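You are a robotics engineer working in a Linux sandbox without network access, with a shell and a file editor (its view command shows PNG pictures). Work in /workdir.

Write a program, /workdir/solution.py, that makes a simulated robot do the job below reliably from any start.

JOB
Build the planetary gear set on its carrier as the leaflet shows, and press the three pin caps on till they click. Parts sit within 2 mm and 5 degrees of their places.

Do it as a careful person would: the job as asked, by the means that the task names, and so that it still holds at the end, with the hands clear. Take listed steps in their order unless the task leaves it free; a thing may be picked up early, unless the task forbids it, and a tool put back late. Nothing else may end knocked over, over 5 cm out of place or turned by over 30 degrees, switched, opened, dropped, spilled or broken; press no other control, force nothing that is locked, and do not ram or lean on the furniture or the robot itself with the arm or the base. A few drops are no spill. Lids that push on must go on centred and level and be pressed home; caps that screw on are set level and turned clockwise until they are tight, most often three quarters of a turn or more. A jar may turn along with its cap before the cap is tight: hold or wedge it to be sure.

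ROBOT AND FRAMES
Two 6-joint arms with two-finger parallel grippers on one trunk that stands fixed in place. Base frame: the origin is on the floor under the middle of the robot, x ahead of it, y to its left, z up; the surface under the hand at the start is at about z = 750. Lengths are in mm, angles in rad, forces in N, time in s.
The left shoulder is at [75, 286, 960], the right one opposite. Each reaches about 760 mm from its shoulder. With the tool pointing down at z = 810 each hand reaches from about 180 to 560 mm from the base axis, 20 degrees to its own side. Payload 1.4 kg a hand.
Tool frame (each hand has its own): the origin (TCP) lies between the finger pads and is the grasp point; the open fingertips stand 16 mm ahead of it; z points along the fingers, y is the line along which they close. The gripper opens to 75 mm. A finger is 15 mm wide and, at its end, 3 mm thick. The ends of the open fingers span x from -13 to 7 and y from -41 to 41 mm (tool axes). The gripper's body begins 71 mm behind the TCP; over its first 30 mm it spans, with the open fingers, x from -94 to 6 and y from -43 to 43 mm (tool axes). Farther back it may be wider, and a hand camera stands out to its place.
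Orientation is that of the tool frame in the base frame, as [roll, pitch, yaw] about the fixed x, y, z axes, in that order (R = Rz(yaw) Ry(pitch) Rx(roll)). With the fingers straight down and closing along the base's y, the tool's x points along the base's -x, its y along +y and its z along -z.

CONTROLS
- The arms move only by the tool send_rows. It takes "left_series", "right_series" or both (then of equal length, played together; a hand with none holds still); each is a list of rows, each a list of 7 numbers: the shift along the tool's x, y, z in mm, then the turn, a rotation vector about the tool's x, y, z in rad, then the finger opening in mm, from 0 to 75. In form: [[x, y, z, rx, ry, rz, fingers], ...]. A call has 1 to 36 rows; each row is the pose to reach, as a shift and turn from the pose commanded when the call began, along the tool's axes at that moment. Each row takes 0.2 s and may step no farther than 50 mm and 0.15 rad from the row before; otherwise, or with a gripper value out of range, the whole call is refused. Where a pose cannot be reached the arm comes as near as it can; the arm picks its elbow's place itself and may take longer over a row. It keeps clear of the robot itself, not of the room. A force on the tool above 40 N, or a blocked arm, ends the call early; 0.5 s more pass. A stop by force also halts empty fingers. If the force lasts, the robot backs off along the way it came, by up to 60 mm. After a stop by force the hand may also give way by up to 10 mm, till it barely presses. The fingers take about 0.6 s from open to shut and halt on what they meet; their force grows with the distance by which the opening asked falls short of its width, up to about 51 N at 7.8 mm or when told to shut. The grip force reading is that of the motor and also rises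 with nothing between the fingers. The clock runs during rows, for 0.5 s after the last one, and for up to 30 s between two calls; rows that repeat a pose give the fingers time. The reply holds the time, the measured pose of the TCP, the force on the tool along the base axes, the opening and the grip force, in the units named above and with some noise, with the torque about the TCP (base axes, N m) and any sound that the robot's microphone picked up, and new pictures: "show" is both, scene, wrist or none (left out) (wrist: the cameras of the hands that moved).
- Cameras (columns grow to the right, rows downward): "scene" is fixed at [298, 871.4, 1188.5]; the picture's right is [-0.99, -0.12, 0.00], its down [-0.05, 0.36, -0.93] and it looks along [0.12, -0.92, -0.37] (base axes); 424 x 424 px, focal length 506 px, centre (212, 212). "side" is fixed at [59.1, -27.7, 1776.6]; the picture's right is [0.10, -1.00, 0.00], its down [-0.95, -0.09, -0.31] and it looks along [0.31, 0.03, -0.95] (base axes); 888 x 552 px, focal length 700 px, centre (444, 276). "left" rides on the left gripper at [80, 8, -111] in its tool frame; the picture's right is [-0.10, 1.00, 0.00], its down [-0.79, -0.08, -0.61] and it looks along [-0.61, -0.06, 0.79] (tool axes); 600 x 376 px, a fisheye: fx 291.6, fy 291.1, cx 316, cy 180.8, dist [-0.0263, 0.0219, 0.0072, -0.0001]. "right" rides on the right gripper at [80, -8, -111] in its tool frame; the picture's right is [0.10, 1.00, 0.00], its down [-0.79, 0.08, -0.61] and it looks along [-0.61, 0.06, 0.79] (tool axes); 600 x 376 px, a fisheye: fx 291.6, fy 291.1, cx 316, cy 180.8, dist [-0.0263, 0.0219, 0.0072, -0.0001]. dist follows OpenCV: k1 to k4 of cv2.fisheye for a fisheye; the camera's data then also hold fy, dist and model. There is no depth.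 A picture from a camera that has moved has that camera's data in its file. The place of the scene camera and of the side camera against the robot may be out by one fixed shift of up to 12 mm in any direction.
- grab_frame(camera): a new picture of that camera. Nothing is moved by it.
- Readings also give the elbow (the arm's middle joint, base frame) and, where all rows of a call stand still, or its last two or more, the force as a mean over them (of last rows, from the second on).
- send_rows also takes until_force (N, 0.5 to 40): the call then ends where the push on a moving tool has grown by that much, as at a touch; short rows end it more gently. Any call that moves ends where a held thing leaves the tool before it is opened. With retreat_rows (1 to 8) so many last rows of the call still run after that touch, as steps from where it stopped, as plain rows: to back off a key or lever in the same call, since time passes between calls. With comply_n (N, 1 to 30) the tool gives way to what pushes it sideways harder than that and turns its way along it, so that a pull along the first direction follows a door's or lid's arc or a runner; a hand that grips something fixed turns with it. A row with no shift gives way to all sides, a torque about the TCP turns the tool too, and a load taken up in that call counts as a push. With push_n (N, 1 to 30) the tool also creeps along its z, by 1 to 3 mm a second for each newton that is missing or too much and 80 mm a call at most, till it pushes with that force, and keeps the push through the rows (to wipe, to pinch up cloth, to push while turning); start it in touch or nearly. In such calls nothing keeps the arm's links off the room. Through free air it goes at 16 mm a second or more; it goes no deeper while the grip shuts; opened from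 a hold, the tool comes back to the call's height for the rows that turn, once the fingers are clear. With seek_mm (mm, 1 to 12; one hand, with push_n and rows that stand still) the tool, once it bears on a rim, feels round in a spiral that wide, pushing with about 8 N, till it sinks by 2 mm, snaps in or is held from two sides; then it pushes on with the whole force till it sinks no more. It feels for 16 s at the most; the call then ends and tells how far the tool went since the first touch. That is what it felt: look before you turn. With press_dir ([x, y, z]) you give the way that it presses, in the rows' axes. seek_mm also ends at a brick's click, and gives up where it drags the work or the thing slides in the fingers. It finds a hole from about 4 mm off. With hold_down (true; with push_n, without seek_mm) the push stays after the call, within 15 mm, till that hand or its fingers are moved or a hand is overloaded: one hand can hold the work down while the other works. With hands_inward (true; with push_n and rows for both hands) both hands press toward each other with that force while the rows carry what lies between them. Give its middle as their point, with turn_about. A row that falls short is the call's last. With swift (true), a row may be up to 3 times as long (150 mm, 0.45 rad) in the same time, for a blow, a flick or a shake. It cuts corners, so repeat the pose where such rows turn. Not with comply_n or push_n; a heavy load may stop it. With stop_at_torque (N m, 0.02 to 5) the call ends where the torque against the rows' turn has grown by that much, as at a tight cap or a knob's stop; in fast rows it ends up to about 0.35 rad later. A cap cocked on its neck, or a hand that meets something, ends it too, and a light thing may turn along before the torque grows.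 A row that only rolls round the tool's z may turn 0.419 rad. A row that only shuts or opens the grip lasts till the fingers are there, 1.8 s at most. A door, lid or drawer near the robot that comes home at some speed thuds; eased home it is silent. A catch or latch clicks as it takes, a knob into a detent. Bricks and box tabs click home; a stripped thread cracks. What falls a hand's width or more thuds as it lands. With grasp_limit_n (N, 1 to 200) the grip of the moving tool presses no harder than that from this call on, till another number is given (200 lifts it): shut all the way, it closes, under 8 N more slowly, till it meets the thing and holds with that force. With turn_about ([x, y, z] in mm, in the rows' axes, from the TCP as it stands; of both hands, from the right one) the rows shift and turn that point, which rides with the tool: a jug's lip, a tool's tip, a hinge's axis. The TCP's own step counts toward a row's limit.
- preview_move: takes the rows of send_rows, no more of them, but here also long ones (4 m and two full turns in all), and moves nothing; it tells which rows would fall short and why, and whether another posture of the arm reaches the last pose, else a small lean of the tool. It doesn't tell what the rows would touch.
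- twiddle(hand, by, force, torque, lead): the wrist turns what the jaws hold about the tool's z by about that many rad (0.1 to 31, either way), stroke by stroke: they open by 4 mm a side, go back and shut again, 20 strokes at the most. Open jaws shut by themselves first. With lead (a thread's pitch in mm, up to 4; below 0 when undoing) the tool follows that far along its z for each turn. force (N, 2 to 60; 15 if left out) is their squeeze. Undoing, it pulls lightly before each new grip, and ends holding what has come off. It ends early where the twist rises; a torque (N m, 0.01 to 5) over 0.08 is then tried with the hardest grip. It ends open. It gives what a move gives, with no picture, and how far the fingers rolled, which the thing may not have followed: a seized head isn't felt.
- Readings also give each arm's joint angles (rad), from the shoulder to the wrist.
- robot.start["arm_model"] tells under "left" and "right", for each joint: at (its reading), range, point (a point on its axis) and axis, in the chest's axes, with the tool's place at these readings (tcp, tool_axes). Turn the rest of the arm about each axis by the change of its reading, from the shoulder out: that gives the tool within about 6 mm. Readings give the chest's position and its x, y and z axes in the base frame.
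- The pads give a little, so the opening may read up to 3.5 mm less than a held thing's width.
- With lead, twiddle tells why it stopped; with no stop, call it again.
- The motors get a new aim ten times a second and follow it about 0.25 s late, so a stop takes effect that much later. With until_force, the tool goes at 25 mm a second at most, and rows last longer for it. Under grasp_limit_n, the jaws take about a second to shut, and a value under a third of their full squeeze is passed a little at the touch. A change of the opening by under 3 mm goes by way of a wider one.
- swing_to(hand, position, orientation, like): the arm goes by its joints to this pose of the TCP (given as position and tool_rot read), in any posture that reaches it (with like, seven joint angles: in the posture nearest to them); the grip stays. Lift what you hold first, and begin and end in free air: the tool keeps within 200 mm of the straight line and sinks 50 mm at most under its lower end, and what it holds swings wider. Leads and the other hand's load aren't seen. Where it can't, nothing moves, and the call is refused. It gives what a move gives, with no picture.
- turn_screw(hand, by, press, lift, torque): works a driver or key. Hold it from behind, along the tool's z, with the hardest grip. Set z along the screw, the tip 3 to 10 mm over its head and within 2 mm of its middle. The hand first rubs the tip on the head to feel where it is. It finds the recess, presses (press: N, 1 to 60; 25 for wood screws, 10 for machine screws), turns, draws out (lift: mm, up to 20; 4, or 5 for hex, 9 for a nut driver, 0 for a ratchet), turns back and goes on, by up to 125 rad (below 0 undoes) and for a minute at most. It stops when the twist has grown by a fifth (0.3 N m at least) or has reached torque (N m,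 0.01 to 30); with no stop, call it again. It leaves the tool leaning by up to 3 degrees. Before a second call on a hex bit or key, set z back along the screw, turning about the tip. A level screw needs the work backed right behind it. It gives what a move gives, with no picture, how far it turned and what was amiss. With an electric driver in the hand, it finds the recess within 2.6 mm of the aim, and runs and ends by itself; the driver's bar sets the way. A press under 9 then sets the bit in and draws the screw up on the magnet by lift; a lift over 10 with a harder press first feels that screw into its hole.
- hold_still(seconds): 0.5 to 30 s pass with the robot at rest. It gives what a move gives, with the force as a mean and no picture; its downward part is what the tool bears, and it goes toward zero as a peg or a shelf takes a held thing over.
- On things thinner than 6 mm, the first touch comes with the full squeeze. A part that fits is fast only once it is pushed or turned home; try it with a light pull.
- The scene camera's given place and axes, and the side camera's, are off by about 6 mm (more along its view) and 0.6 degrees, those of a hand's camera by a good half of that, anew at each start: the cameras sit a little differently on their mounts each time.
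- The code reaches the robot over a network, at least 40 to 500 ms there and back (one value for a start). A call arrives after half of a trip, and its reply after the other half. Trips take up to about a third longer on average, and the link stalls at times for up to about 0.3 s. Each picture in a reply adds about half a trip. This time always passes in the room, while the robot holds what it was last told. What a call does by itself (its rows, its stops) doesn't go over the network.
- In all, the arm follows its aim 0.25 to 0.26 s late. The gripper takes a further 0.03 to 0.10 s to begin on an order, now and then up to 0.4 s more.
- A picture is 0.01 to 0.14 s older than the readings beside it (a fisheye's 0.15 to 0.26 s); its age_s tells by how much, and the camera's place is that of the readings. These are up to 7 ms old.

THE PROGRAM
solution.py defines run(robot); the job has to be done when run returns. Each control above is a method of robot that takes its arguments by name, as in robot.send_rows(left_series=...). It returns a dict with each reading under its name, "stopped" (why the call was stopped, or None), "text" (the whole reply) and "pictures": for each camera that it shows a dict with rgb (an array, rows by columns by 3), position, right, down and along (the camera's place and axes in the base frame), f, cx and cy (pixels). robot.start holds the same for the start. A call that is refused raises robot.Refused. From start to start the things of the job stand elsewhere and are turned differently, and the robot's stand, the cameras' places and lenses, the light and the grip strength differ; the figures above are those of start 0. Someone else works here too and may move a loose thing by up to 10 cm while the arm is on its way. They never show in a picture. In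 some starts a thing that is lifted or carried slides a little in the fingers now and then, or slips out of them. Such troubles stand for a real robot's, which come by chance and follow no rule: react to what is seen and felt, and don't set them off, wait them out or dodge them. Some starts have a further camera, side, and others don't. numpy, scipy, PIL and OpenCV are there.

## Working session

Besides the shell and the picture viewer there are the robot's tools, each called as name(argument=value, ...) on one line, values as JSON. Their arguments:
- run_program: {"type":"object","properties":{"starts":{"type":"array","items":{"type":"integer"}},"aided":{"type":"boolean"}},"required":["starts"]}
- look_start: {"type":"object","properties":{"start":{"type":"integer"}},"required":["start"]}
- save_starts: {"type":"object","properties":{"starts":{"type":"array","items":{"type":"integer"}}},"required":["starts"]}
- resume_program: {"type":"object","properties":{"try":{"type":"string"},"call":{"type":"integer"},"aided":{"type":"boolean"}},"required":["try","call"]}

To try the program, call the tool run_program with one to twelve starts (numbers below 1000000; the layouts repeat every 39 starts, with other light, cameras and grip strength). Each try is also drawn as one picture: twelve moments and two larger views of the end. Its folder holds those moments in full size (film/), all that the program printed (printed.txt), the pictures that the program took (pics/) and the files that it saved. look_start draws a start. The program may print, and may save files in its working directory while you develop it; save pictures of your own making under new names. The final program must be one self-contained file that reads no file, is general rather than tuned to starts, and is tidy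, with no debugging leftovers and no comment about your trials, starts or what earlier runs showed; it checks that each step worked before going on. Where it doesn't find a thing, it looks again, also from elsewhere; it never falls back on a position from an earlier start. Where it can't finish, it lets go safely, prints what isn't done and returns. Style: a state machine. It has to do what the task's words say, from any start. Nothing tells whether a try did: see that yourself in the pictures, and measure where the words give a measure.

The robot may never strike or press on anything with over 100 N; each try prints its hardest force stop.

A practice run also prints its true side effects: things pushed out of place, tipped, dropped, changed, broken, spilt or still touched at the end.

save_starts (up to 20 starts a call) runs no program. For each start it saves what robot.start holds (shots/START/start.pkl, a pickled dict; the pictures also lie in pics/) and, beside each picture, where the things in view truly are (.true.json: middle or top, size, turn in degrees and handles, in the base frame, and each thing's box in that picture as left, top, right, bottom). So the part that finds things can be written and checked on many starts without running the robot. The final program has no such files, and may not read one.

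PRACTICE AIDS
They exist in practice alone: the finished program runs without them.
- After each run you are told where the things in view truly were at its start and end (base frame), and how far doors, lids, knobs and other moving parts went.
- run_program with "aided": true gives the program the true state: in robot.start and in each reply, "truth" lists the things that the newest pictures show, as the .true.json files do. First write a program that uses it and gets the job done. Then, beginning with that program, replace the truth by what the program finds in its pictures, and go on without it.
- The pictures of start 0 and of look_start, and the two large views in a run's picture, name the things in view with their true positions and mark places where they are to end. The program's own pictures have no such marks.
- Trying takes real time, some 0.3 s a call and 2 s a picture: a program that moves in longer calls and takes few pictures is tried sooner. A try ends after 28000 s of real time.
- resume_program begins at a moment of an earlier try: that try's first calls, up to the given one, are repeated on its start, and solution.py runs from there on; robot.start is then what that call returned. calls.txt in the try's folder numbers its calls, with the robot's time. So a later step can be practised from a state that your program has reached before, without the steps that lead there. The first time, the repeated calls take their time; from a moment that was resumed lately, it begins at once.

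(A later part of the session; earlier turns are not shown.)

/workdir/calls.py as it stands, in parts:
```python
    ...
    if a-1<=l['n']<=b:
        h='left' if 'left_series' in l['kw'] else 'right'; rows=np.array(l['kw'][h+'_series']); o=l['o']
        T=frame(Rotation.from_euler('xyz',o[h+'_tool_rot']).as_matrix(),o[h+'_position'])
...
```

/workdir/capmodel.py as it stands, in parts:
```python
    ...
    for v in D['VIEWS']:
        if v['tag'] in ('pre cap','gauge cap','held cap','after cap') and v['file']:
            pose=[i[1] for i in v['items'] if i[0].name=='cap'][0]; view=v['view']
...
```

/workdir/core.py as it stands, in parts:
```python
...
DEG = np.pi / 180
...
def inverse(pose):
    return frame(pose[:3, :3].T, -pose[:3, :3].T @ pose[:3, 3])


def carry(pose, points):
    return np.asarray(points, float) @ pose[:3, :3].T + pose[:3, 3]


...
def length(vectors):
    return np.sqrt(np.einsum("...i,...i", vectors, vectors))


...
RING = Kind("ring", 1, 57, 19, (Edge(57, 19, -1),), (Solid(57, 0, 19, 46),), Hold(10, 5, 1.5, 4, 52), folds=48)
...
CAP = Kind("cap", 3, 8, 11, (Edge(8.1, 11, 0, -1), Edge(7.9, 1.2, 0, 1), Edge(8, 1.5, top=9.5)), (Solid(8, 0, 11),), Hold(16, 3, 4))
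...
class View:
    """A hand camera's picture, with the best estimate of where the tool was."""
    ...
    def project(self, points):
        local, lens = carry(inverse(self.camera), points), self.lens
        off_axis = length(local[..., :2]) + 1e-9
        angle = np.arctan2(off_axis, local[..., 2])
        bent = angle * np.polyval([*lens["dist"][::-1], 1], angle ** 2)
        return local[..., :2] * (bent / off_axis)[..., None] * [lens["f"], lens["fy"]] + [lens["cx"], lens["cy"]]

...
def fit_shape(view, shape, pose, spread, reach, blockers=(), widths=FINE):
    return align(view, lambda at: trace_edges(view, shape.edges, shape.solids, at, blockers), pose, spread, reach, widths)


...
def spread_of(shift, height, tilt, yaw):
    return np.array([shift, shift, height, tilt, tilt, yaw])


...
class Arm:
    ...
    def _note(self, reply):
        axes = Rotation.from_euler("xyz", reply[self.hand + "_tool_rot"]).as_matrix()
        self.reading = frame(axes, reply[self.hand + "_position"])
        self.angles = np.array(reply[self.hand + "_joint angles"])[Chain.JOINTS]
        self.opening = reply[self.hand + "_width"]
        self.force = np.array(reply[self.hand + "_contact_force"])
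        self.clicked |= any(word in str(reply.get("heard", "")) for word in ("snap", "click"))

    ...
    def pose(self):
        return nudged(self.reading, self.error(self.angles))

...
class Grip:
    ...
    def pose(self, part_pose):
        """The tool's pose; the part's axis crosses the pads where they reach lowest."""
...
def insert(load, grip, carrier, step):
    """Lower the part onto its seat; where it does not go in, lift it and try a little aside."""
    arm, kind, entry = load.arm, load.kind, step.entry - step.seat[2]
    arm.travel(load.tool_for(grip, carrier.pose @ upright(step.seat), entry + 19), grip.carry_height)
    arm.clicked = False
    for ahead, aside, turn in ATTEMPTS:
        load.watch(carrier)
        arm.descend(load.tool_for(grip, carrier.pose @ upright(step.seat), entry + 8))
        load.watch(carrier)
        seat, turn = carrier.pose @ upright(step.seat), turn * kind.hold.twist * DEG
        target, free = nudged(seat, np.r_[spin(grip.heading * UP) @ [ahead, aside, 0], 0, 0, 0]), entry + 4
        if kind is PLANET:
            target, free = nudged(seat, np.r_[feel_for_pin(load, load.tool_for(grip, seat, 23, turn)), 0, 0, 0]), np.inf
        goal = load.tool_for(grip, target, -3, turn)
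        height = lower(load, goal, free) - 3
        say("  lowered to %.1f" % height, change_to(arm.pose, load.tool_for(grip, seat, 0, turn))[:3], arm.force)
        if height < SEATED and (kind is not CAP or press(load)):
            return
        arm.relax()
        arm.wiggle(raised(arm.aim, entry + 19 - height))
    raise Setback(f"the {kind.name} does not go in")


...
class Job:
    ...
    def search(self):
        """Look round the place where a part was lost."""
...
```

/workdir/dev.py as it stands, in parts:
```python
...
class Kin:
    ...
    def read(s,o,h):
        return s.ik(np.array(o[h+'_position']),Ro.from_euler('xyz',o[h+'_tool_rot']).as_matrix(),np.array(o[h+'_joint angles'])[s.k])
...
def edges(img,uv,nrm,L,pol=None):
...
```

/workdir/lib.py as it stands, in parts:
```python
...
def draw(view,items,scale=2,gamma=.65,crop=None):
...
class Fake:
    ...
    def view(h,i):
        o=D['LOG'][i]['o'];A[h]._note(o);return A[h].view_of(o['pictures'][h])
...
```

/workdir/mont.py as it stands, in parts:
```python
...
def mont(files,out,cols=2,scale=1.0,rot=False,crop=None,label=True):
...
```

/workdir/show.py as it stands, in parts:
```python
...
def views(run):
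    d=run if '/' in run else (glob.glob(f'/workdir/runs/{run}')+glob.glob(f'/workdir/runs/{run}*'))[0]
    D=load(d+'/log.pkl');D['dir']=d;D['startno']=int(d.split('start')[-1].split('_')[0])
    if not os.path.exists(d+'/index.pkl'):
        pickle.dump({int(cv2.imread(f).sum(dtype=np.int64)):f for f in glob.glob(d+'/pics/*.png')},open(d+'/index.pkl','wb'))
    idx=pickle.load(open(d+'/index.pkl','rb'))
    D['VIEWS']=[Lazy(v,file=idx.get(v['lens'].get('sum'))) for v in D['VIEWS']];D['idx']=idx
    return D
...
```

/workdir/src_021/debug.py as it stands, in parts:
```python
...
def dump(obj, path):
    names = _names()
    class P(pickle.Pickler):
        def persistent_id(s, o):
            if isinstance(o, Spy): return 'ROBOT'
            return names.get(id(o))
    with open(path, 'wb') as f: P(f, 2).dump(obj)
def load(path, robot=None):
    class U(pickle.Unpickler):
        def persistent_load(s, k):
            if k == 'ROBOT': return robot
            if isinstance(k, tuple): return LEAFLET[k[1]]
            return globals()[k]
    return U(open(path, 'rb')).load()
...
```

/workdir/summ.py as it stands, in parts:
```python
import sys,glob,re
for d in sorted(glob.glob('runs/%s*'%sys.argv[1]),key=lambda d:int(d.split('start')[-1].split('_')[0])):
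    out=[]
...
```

View /workdir/v/a.png

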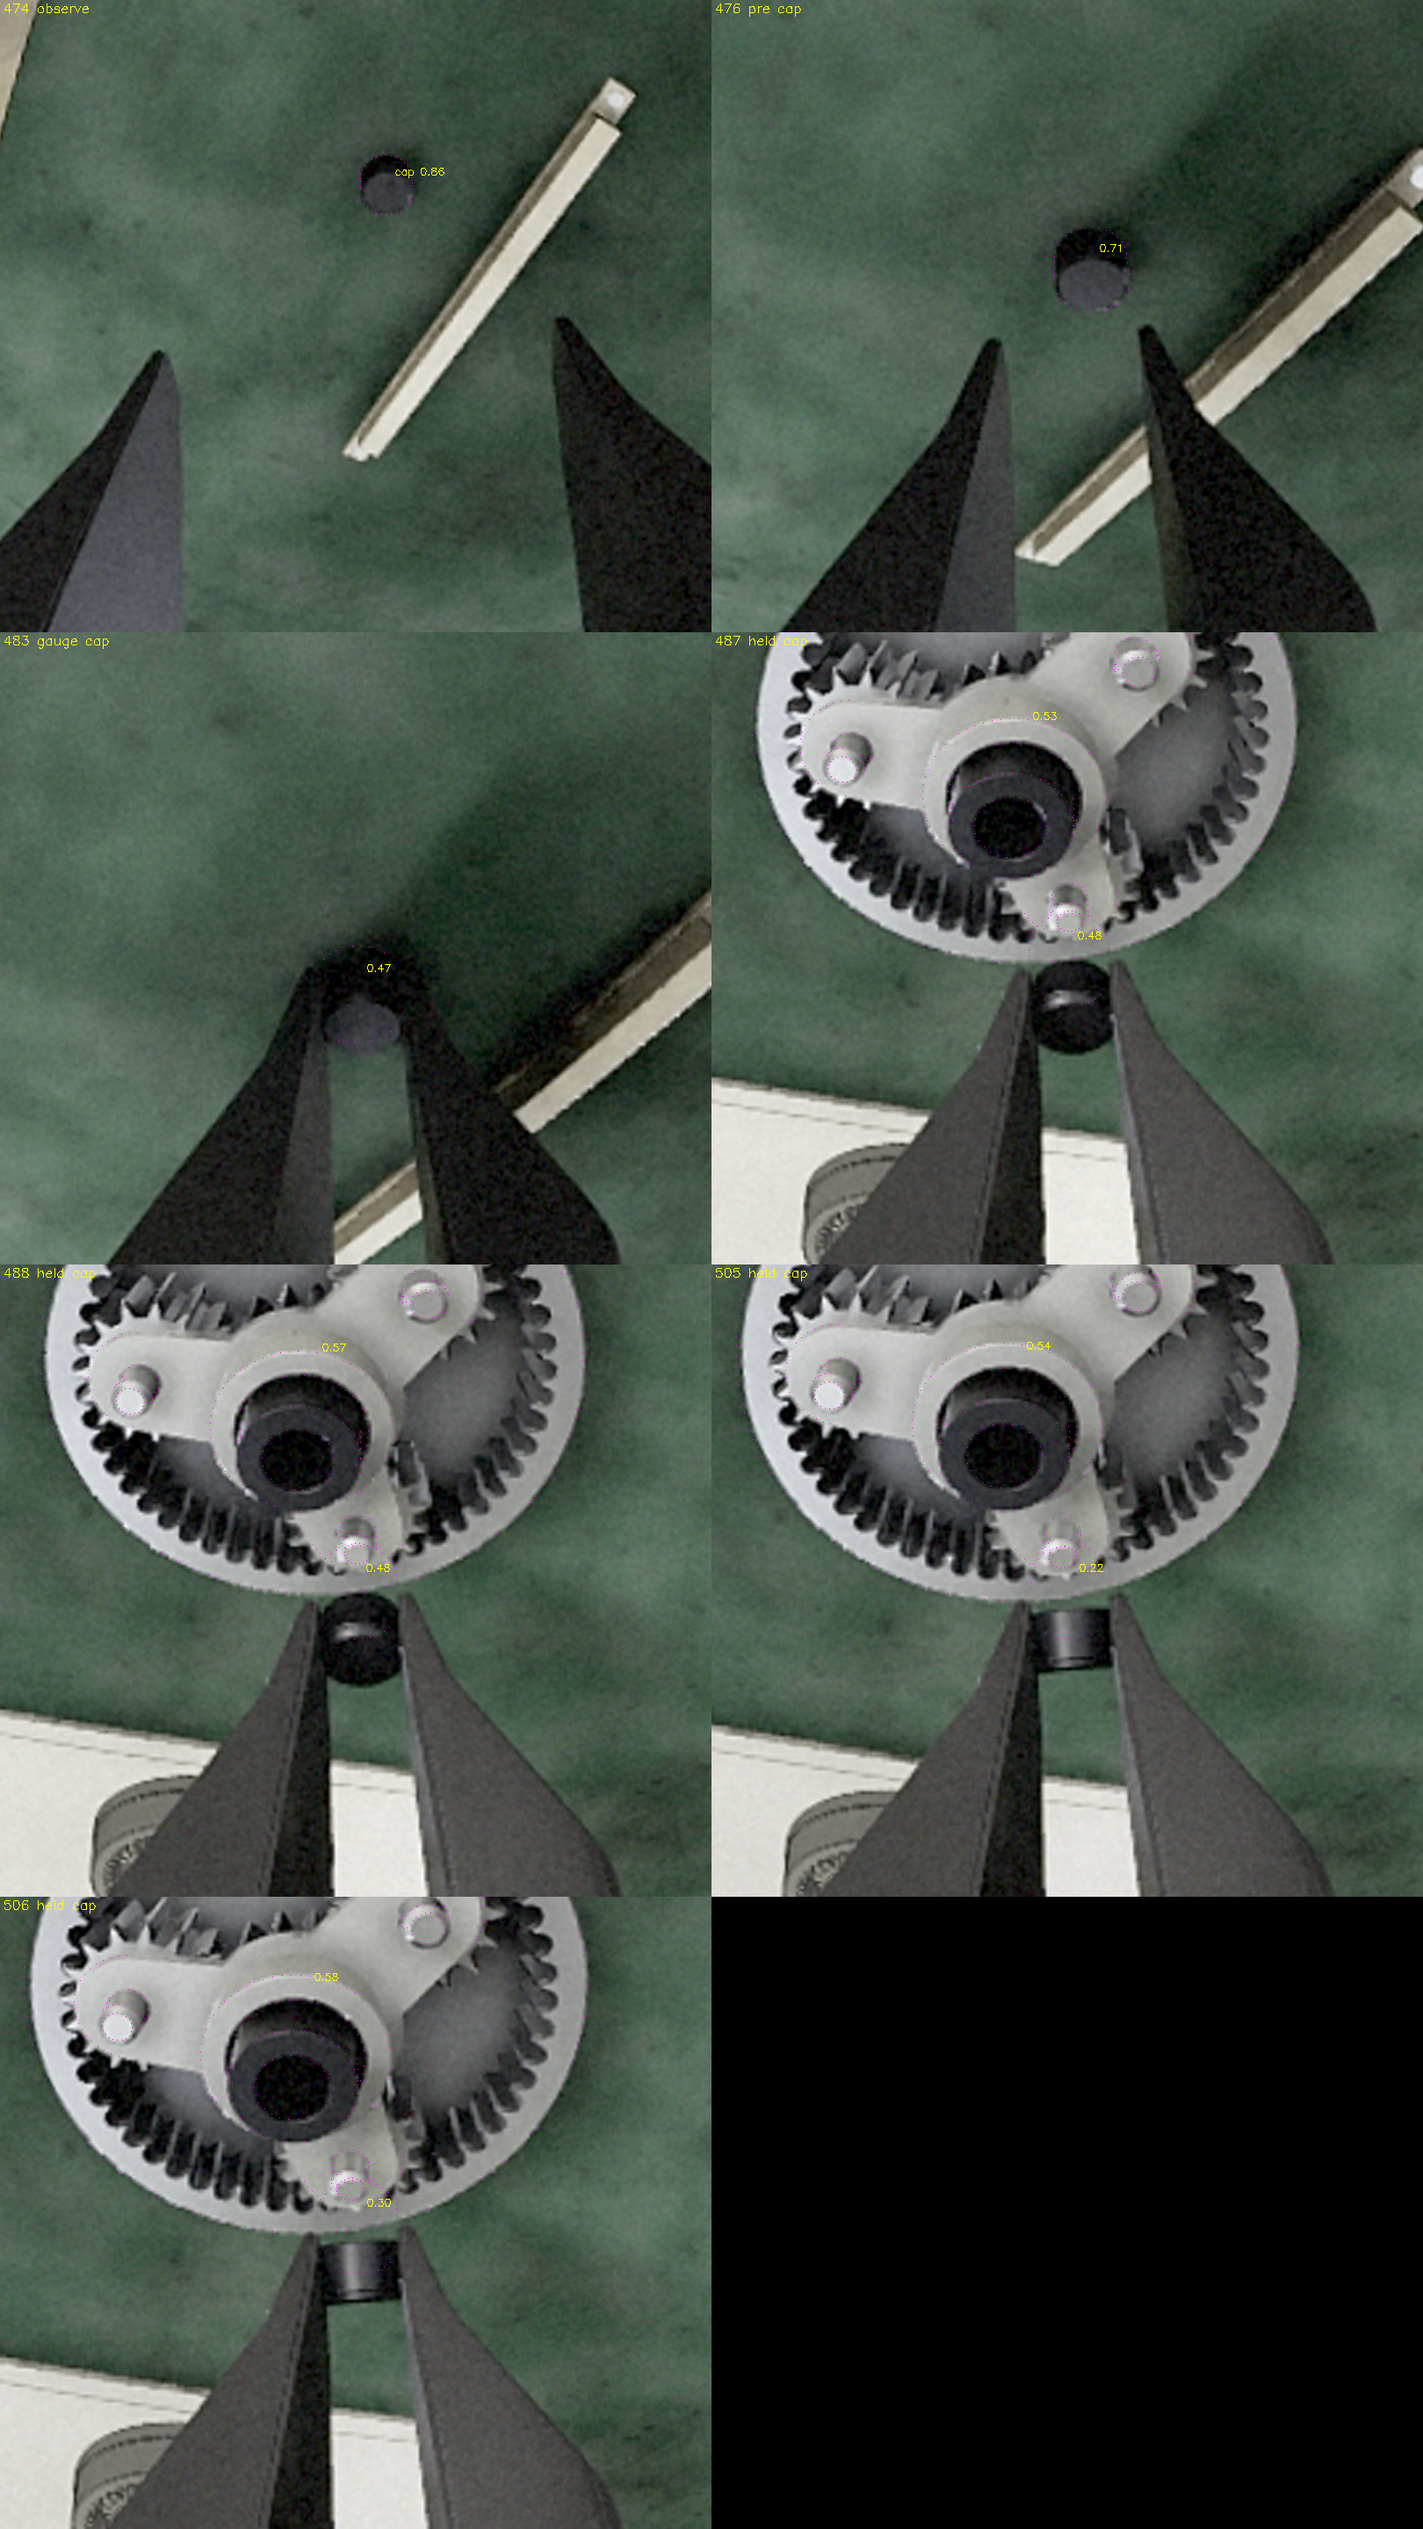

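```bash
cd /workdir && grep -c SLID runs/0{17,18,19,20,21}*/notes.txt | grep -v ":0"; grep -B1 SLID runs/0{17,18,19,20,21}*/notes.txt | grep held | cut -c1-150; python3 show.py runs/021_start198 n:672-690,747-755 3
```

```text
runs/018_start120/notes.txt:1
runs/018_start146/notes.txt:1
runs/021_start198/notes.txt:2
runs/021_start224/notes.txt:1
runs/018_start120/notes.txt-252 held -2.1:0.29 -2.4:0.25 -2.6:0.33 -10.1:0.20 [ 0.09 -0.02] [ 0.03 -0.13 -0.  ]
runs/018_start146/notes.txt-249 held -2.8:0.36 -2.8:0.39 -2.7:0.39 -9.1:0.11 [-0.02  0.03] [-0.12  0.12  0.01]
runs/021_start198/notes.txt-487 held -1.5:0.17 -3.2:0.20 -6.7:0.21 -10.1:0.48 [-0.03  0.16] [-0.07  0.02  0.  ]
runs/021_start198/notes.txt-544 held -0.4:0.19 -2.6:0.20 -7.8:0.44 -9.0:0.24 [-0.05  0.26] [-0.24 -0.05  0.01]
runs/021_start224/notes.txt-266 held -1.1:0.29 -5.5:0.48 -6.6:0.52 -7.5:0.46 [0.03 0.29] [-0.48  0.31 -0.  ]
8
```

View /workdir/v/a.png

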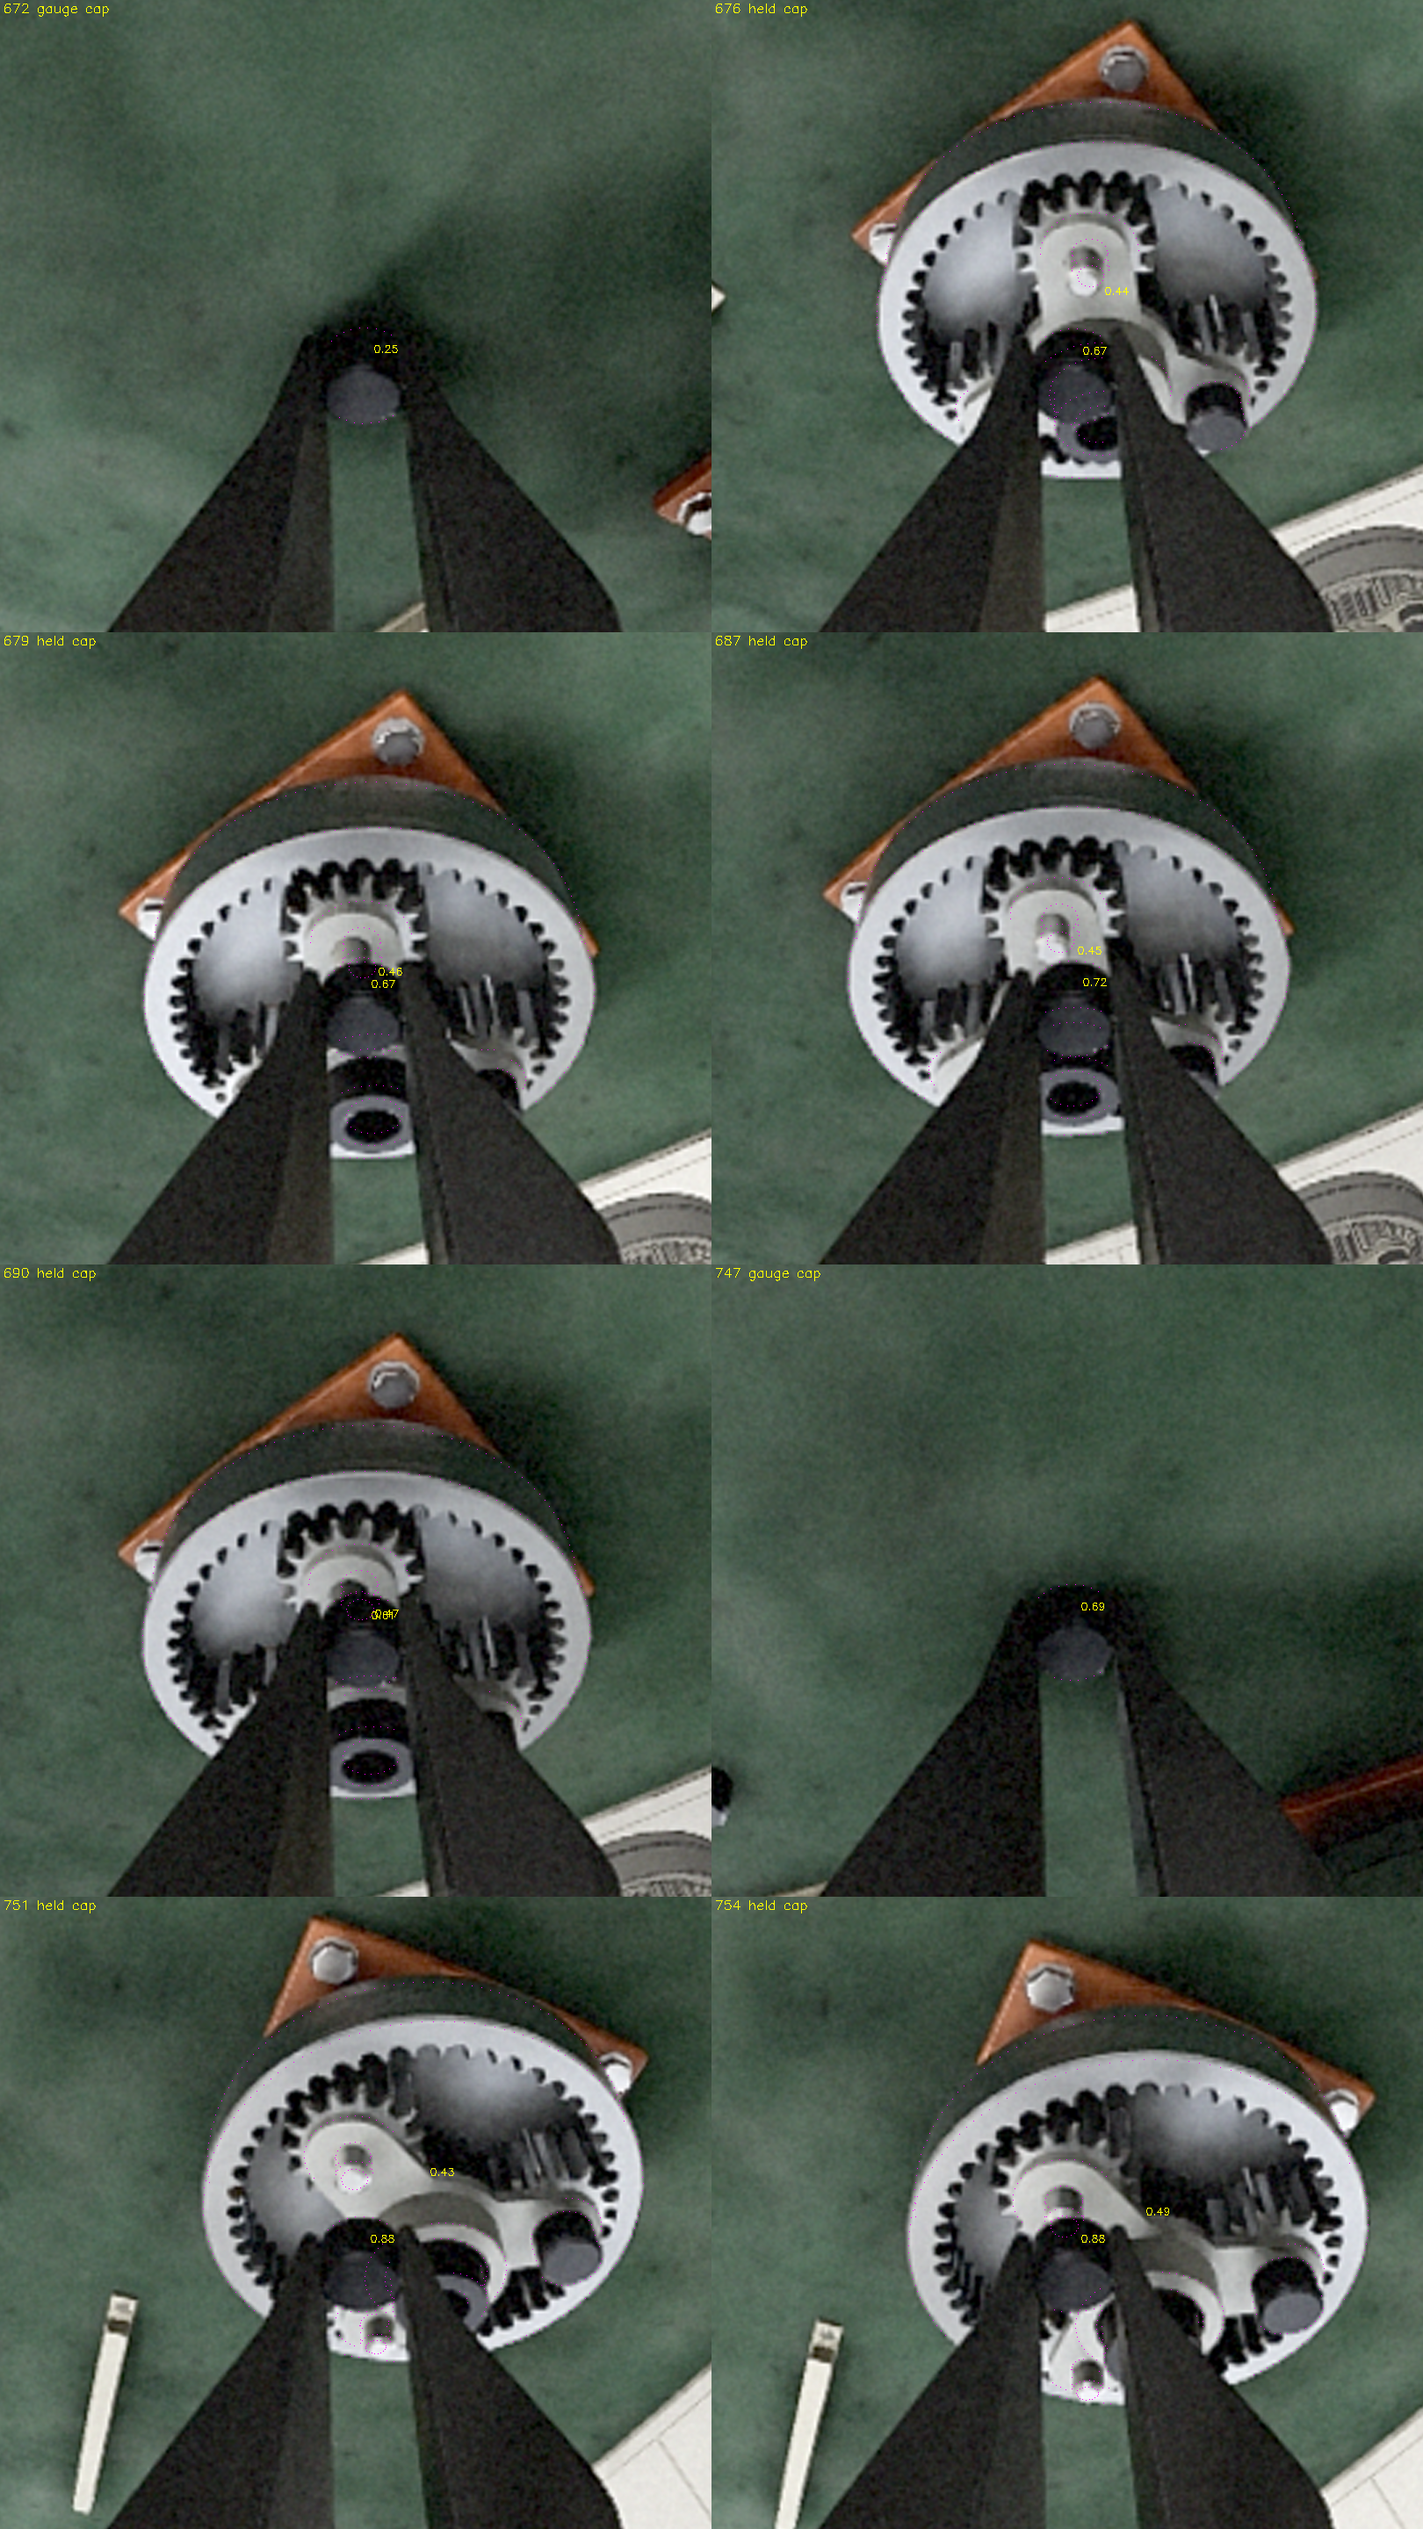

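```bash
cd /workdir && cat > ringoff.py <<'EOF'
from show import *
import re
for d in sorted(glob.glob('runs/%s*'%sys.argv[1])):
    D=views('/workdir/'+d);V=D['VIEWS']
    v=[v for v in V if v['tag']=='after ring']
    if not v: continue
    v=v[-1];view=v['view'];shape,base=v['items'][0][:2]
    inner=replace(shape,edges=shape.edges[1:])
    b=fit_shape(view,inner,base,spread_of(3,1,.3*DEG,1.5*DEG),4,[(base,RING.solids)])
    b.pose=b.pose
    f=fit_shape(view,RING,b.pose,spread_of(3,.2,.2*DEG,1*DEG),7,[(b.pose,shape.solids)])
    low=[l for l in open(d+'/notes.txt') if 'lowered to' in l and int(l.split()[0])<v['n']][-1]
    n=int(low.split()[0])
    P={l['n']:l for l in D['LOG']}
    h='left' if 'left_series' in P[n]['kw'] else 'right'
    path=[np.array(P[k]['o'][h+'_position'])-P[n]['o'][h+'_position'] for k in range(n+1,n+4)]
    ax=v['tool'][:2,1]
    print(d[-3:],h[0],'ring off',(f.pose[:2,3]-b.pose[:2,3]).round(1),'%.1f'%length(f.pose[:2,3]-b.pose[:2,3]),'sup %.2f %.2f'%(b.support,f.support),'y',ax.round(1),re.search(r'\[.*?\]',low)[0],*[p.round(1) for p in path])
EOF
OMP_NUM_THREADS=1 timeout 500 python3 ringoff.py 021; OMP_NUM_THREADS=1 timeout 300 python3 ringoff.py 018
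```

```text
198 l ring off [-1.5  0.7] 1.7 sup 0.47 0.63 y [-0.2  1. ] [-0.03  0.69 -1.88] [-0.6 -0.8  0.8] [-0.3 -0.5  1.4] [ 0.2 -0.4 45.3]
199 l ring off [-0.7  1.2] 1.4 sup 0.41 0.48 y [-0.2  1. ] [ 0.39 -0.2  -2.06] [-0.9 -0.2  1.2] [ 2.8 -2.8  4.8] [ 1.4 -1.8 49.1]
205 l ring off [0.3 0.9] 1.0 sup 0.43 0.62 y [-0.2  1. ] [ 0.81  1.02 -0.62] [-0.5  0.3 -0.2] [ 0.3 -3.8  2.2] [ 1.7 -3.1 47.8]
207 l ring off [-0.6  0.7] 0.9 sup 0.48 0.50 y [0.9 0.5] [-0.58  0.09 -1.88] [ 0.4 -1.1  1.5] [ 1.  -0.6  1.8] [ 3.8 -2.  52.3]
209 l ring off [-0.5  0.8] 0.9 sup 0.40 0.52 y [-0.2  1. ] [-0.92  0.33 -1.2 ] [0.3 0.4 0.3] [ 0.3 -2.1  2.7] [ 0.2 -2.4 45.4]
220 l ring off [0.8 1.7] 1.9 sup 0.42 0.57 y [0. 1.] [ 0.5   1.44 -0.62] [ 0.5 -1.1  0.8] [ 2.5 -2.7  9.2] [-1.4 -1.2 48. ]
221 l ring off [-0.4  0.3] 0.5 sup 0.41 0.53 y [0.9 0.3] [-0.81  1.1  -0.89] [0.8 0.2 0.7] [2.9 0.7 3.3] [ 3.8  0.1 46.6]
224 l ring off [0.8 0.7] 1.1 sup 0.36 0.64 y [0.9 0.3] [-0.58 -0.22 -0.35] [-0.9  0.   0.7] [1.  2.2 1.4] [ 2.9  1.5 47.2]
225 l ring off [-2.3  0.6] 2.4 sup 0.48 0.55 y [0.9 0.3] [-2.18 -1.01 -2.43] [ 0.1 -0.2 -0.9] [-1.4  0.1 -0.8] [-0.1 -0.2 41. ]
226 l ring off [-0.2  0.8] 0.8 sup 0.43 0.58 y [-0.2  1. ] [ 1.08  0.04 -1.83] [ 0.6 -0.2  0.4] [ 2.7 -3.3  6.8] [ 2.4 -3.6 48. ]
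228 l ring off [-0.6  1.2] 1.3 sup 0.36 0.54 y [-0.2  1. ] [ 1.31  2.1  -2.36] [ 0.8 -0.2  0.9] [ 0.2 -0.5  0.7] [-3.   1.1 35.7]
232 l ring off [0.  0.1] 0.1 sup 0.47 0.57 y [-0.2  1. ] [ 0.05 -0.11 -0.84] [ 0.5 -0.7  0.2] [ 1.4 -3.7  4.2] [ 3.1 -3.8 47.4]
```

```bash
cd /workdir && cat > capdata.py <<'EOF'
from show import *
out=[]
for d in sorted(glob.glob('runs/01[78]*')+glob.glob('runs/02[01]*')):
    if not os.path.exists(d+'/log.pkl'): continue
    try: V=views('/workdir/'+d)['VIEWS']
    except Exception as e: print(d,e);continue
    notes=open(d+'/notes.txt').read().split('\n')
    for i,v in enumerate(V):
        if v['tag']=='gauge cap' and v['file']:
            if 'start207' in d and v['n']>600: continue
            g=[l for l in notes if l.startswith('%d gauge'%v['n'])][0]
            mv=np.array(g.split('[')[1].split(']')[0].split(),float)
            later=[]
            for w in V[i+1:]:
                if w['tag']!='held cap' or w['n']>v['n']+9: break
                later.append(w)
            held=inverse(v['tool'])@v['items'][0][1]
            prior=held.copy();prior[:3,3]-=mv
            pk=lambda v:dict(lens=dict(v['lens'],rgb=cv2.imread(v['file'])[...,::-1].copy()),tool=v['tool'],mount=v['mount'],opening=v['opening'],items=v['items'],n=v['n'])
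            out.append(dict(run=d[5:],g=pk(v),prior=prior,old=held,later=[pk(w) for w in later if w['file']]))
print(len(out));dump(out,'capdata.pkl')
ims=[]
for c in out:
    v=c['g'];view=View(v['lens'],v['tool'],v['mount'],v['opening'])
    u=view.project(carry(v['tool']@c['old'],[0,0,6])).astype(int)
    im=draw(view,[],3,crop=(u[0]-24,u[1]-30,u[0]+24,u[1]+30),gamma=.55);cv2.putText(im,c['run'][-3:]+' %d'%v['n'],(2,12),0,.4,(0,255,255));ims.append(im)
mont(ims[:96],'v/a.png',cols=12)
EOF
OMP_NUM_THREADS=1 timeout 550 python3 capdata.py
```

```text
50
```

View /workdir/v/a.png

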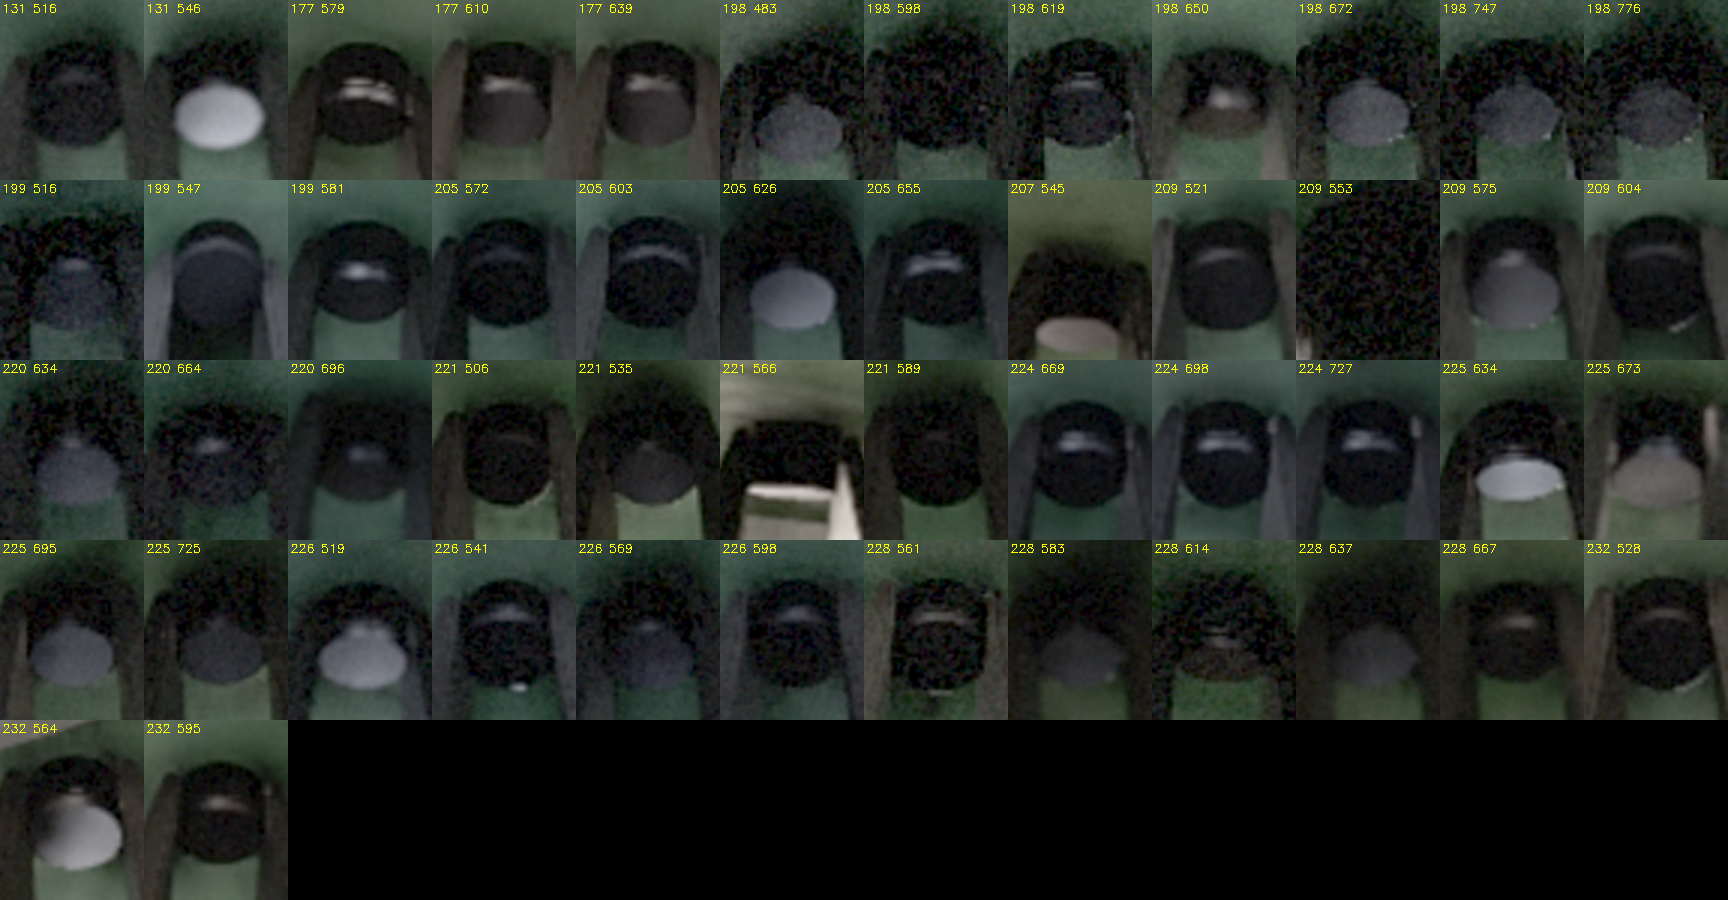

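```bash
cd /workdir && grep -h -A1 "heard  snap" runs/0{17,18,20,21}*/notes.txt | grep press | awk '{print $3}' | sort -n | uniq -c; grep -h "heard" runs/0{17,18,20,21}*/notes.txt | sed 's/^[0-9]* *//' | sort | uniq -c | sort -rn | head; cat > captest.py <<'EOF'
from lib import *
C=load('capdata.pkl')
def V(v): return View(v['lens'],v['tool'],v['mount'],v['opening'])
far=replace(CAP,edges=(CAP.edges[0],CAP.edges[2]))
for c in C:
    g=V(c['g']);row=[]
    def f(view,shape,reach=8):
        fit=fit_shape(view,shape,view.tool@c['prior'],spread_of(2,.2,.7*DEG,2*DEG),reach)
        m=(inverse(view.tool)@fit.pose)[:3,3]-c['prior'][:3,3]
        return '%5.1f %4.1f (%.2f)'%(m[0],m[1],fit.support)
    print(c['run'][-3:],c['g']['n'],'| all',f(g,CAP),'| far',f(g,far),'| later',*[f(V(w),CAP)+(' ' if len(w['items'])>1 else 't') for w in c['later']])
EOF
OMP_NUM_THREADS=1 timeout 550 python3 captest.py
```

```text
     54 {} heard: snap
      3 {} heard: snap | stops so far: 2, the hardest at 40 N
      1 {} heard: thud | stops so far: 1 | stopped in row 6 (right hand): the arm was blocked; the commanded pose is now the measured one
      1 {} heard: thud | stopped in row 11 (left hand): the held thing left the tool; the commanded pose is now the measured one
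131 516 | all   0.4 -0.3 (0.82) | far   0.5 -0.2 (0.88) | later  -0.1 -0.0 (0.27)    0.7 -0.3 (0.29) 
131 546 | all   0.8 -0.1 (0.67) | far   0.8 -0.1 (1.00) | later   0.6 -0.2 (0.53)    0.3  0.3 (0.62) 
177 579 | all  -0.8 -0.0 (0.85) | far  -1.0 -0.2 (0.88) | later  -0.9 -0.1 (0.90)   -0.8 -0.1 (0.90) 
177 610 | all  -0.4 -0.3 (0.80) | far  -0.5 -0.5 (0.75) | later  -0.2 -0.0 (0.75)   -0.4  0.1 (0.62) 
177 639 | all  -0.2 -0.2 (0.76) | far  -0.0 -0.3 (0.62) | later  -0.1 -0.5 (0.62)   -0.2 -0.9 (0.56) 
198 483 | all   2.5 -0.7 (0.41) | far  -1.1 -0.0 (0.50) | later  -0.9 -0.2 (0.60)   -0.9 -0.3 (0.87) 
198 598 | all  -1.1  0.2 (0.67) | far  -1.2  0.1 (0.86) | later
198 619 | all  -0.5 -0.1 (0.75) | far  -0.4 -0.5 (0.75) | later  -0.7 -0.4 (0.71)   -0.8 -0.2 (0.76) 
198 650 | all   1.6 -0.4 (0.69) | far   1.6 -0.5 (0.88) | later   1.3 -0.2 (0.56)t
198 672 | all  -0.3  0.7 (0.47) | far  -0.4  0.6 (0.75) | later  -0.6  0.1 (0.72)   -0.7  0.1 (0.82) 
198 747 | all   0.4 -0.0 (0.62) | far   0.7  0.9 (0.43) | later   0.4 -0.0 (0.94)    0.3 -0.3 (0.75) 
198 776 | all  -0.7  0.2 (0.44) | far  -0.7  0.2 (0.75) | later  -0.8 -0.2 (0.73)   -0.9 -0.1 (0.88) 
199 516 | all  -0.5  0.3 (0.71) | far  -0.4  0.4 (0.44) | later  -0.5 -0.0 (0.88)   -0.6 -0.1 (0.76) 
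199 547 | all  -0.2  0.0 (0.67) | far   0.7  0.2 (0.12) | later  -0.2 -0.0 (0.89)   -0.2 -0.2 (0.56) 
199 581 | all  -0.5 -0.2 (0.78) | far  -0.7  0.2 (0.71) | later  -0.7 -0.1 (0.76)   -0.8 -0.1 (0.53) 
205 572 | all  -0.2  0.1 (0.88) | far  -0.0  0.1 (0.88) | later  -0.2  0.3 (0.53)   -0.1 -0.1 (0.75) 
205 603 | all  -1.2 -0.1 (0.87) | far  -1.3 -0.2 (0.86) | later  -1.3 -0.1 (0.94)t
205 626 | all  -0.8  0.3 (0.33) | far  -0.8  0.5 (1.00) | later  -0.8 -0.0 (0.67)   -1.0  0.2 (0.67) 
205 655 | all  -1.2 -0.3 (0.88) | far  -1.4 -0.2 (0.62) | later  -1.3 -0.2 (0.88)   -1.3 -0.2 (0.94) 
207 545 | all   8.0  0.4 (0.33) | far   8.5 -1.1 (0.75) | later  -2.0 -0.2 (0.71)   -2.3 -0.0 (0.93) 
209 521 | all   0.5 -0.1 (0.76) | far   0.7 -0.2 (0.57) | later   0.5 -0.6 (0.56)    0.2 -0.2 (0.71) 
209 553 | all  -1.3 -0.6 (0.14) | far   0.0 -0.0 (0.00) | later  -0.9  0.1 (0.77)t
209 575 | all   0.9  0.0 (0.67) | far   1.1  0.8 (0.62) | later   0.6 -0.0 (0.47)    0.8 -0.0 (0.73) 
209 604 | all   0.1  0.0 (0.88) | far   0.7 -1.0 (0.86) | later  -0.1 -0.0 (0.44)    0.0 -0.2 (0.56) 
220 634 | all  -0.5 -0.4 (0.50) | far  -0.6 -0.3 (0.62) | later  -0.4 -0.2 (0.50)   -0.2 -0.5 (0.62) 
220 664 | all   0.0  0.2 (0.47) | far   0.2  0.5 (0.50) | later  -0.5  0.2 (0.82)   -0.6  0.1 (0.88) 
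220 696 | all  -0.1 -0.2 (0.44) | far  -0.1 -0.2 (0.88) | later  -0.7  0.2 (0.69)   -0.6 -0.1 (0.62) 
221 506 | all   0.4 -0.5 (0.44) | far   0.6 -0.7 (0.88) | later   0.4 -0.3 (0.53)    0.1 -0.2 (0.75) 
221 535 | all   0.3 -0.2 (0.47) | far   0.3 -0.2 (1.00) | later   0.1 -0.1 (0.81)   -0.0 -0.0 (0.80) 
221 566 | all  -2.5 -0.2 (0.75) | far  -1.3  0.4 (0.67) | later  -2.5 -0.5 (0.63)t
221 589 | all   0.2 -0.1 (0.53) | far   0.2 -0.1 (1.00) | later   0.0 -0.2 (0.87)    0.1 -0.1 (0.93) 
224 669 | all  -0.7 -0.2 (1.00) | far  -0.8 -0.0 (0.62) | later  -0.8 -0.1 (0.75)   -0.6 -0.4 (0.59) 
224 698 | all  -0.4 -0.0 (1.00) | far  -0.5 -0.0 (0.88) | later  -0.5  0.1 (0.62)   -0.2  0.5 (0.50) 
224 727 | all  -0.6  0.1 (0.59) | far  -0.6  0.0 (0.62) | later  -0.9 -0.1 (0.71)   -0.8 -0.4 (0.47) 
225 634 | all  -1.0 -0.5 (0.60) | far  -1.5 -0.5 (1.00) | later  -0.8  0.3 (0.74)   -0.9  0.2 (0.74) 
225 673 | all  -0.1 -0.1 (0.53) | far  -0.1 -0.6 (0.67) | later  -0.4 -0.1 (0.94)t
225 695 | all  -0.9  0.7 (0.31) | far  -1.0  0.9 (0.62) | later  -1.1  0.2 (0.71)   -1.2  0.2 (0.71) 
225 725 | all  -0.5 -0.2 (0.40) | far  -0.6 -0.1 (0.71) | later  -0.9  0.0 (0.94)   -0.9 -0.2 (0.80) 
226 519 | all  -0.6 -0.1 (0.84) | far  -1.0  0.3 (1.00) | later  -0.7  0.1 (0.72)t
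226 541 | all  -0.1 -0.3 (0.76) | far   0.8  0.8 (0.44) | later   0.1 -0.1 (0.59)   -0.1 -0.2 (0.59) 
226 569 | all   0.5 -0.0 (0.18) | far  -0.5 -0.6 (0.25) | later   0.1 -0.6 (0.41)   -0.6 -0.1 (0.94) 
226 598 | all   0.1 -0.4 (0.88) | far   0.3 -0.1 (0.75) | later   0.0 -0.0 (0.69)    0.1  0.1 (0.25) 
228 561 | all  -0.9 -0.1 (0.87) | far  -0.4  0.5 (0.62) | later  -0.8 -0.2 (0.73)t
228 583 | all  -0.5  0.8 (0.20) | far  -0.5  0.8 (0.43) | later  -0.8 -0.2 (0.47)   -0.4 -0.4 (0.56) 
228 614 | all  -3.1  0.6 (0.24) | far  -3.5  0.0 (1.00) | later  -2.5 -0.0 (0.77)t
228 637 | all  -0.3 -0.4 (0.19) | far  -0.3 -0.4 (0.38) | later   0.1  0.2 (0.41)   -0.1  0.0 (0.50) 
228 667 | all  -0.2 -0.1 (0.56) | far   0.1  0.3 (0.86) | later   0.2  0.5 (0.31)    0.1 -0.4 (0.31) 
232 528 | all  -0.3 -0.4 (0.62) | far   0.0 -0.4 (1.00) | later  -0.3 -0.1 (0.50)   -0.6  0.2 (0.81) 
232 564 | all  -0.3  0.1 (0.94) | far  -0.1  0.1 (0.88) | later   0.0 -0.2 (0.53)   -0.5  0.3 (0.71) 
232 595 | all  -0.4 -0.2 (1.00) | far  -0.3 -0.1 (1.00) | later  -0.3 -0.0 (0.81)   -0.5 -0.2 (0.50) 
```

```bash
cd /workdir && grep -h -A1 "heard: snap" runs/0{17,18,20,21}*/notes.txt | grep -v heard | grep -v '^--' | awk '{print $2, ($2=="press"?$3:"")}' | sort -k2 -n | uniq -c; python3 - <<'EOF'
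import glob,collections,numpy as np
G=collections.defaultdict(list);H=collections.defaultdict(list);M=collections.defaultdict(list)
for f in glob.glob('runs/02[01]*/notes.txt')+glob.glob('runs/018*/notes.txt'):
    k=None;first=False
    for l in open(f):
        w=l.split()
        if ' * STEP' in l: k=w[4]
        elif w[1]=='gauge': G[k].append(float(w[-2]));first=True;M[k].append(abs(float(l.split('[')[1].split()[0])))
        elif w[1]=='held' and first and ':' in w[2]: H[k].append((float(w[2].split(':')[0]),float(w[2].split(':')[1])));first=False
for k in G:
    h=np.array(H[k])
    print(k,len(G[k]),'gauge',np.percentile(G[k],[0,5,25,50,75]).round(2),'moved',np.percentile(M[k],[50,90,98,100]).round(1),'watch',np.percentile(h[:,1],[0,5,25,50]).round(2),'dz',np.percentile(h[:,0],[0,2,10,50,90,100]).round(1))
EOF
```

```text
      1 press [362.71
      1 press [368.92
      1 press [402.76
      1 press [405.4
      1 press [406.36
      1 press [408.09
      1 press [411.09
      1 press [419.09
      1 press [425.39
      1 press [438.1
      1 press [439.75
      1 press [440.33
      1 press [456.27
      1 press [464.56
      1 press [464.84
      1 press [467.29
      1 press [468.22
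      1 press [483.74
      1 press [508.03
      6 press 8.5
     32 press 11.0
washer 63 gauge [0.1  0.29 0.66 0.76 0.81] moved [0.5 1.7 2.5 6.3] watch [0.04 0.23 0.56 0.64] dz [-1.7 -1.2 -0.6 -0.1  0.2  0.5]
bearing 52 gauge [0.18 0.35 0.44 0.52 0.59] moved [0.6 1.9 3.  4.2] watch [0.31 0.35 0.45 0.52] dz [-1.3 -0.6 -0.1  0.1  0.3  1.2]
sun 22 gauge [0.21 0.21 0.4  0.52 0.66] moved [0.7 1.2 2.6 2.8] watch [0.22 0.25 0.34 0.39] dz [-2.8 -2.  -0.2  0.2  0.9  2. ]
planet 60 gauge [0.28 0.41 0.5  0.62 0.72] moved [0.9 2.3 6.5 8.2] watch [0.28 0.38 0.47 0.62] dz [-0.9 -0.7 -0.3  0.   0.5  1.7]
ring 14 gauge [0.58 0.61 0.74 0.76 0.81] moved [1.7 3.4 3.5 3.5] watch [0.45 0.53 0.72 0.76] dz [-1.1 -0.9 -0.3  0.1  0.5  0.6]
spider 21 gauge [0.17 0.24 0.64 0.7  0.71] moved [0.4 0.8 1.4 1.4] watch [0.16 0.5  0.55 0.6 ] dz [-0.6 -0.6 -0.3 -0.1  0.   0.3]
cap 57 gauge [0.1  0.2  0.5  0.69 0.82] moved [0.5 1.6 3.2 8.1] watch [0.1  0.39 0.57 0.71] dz [-1.5 -0.6 -0.4  0.   0.4  2.2]
```

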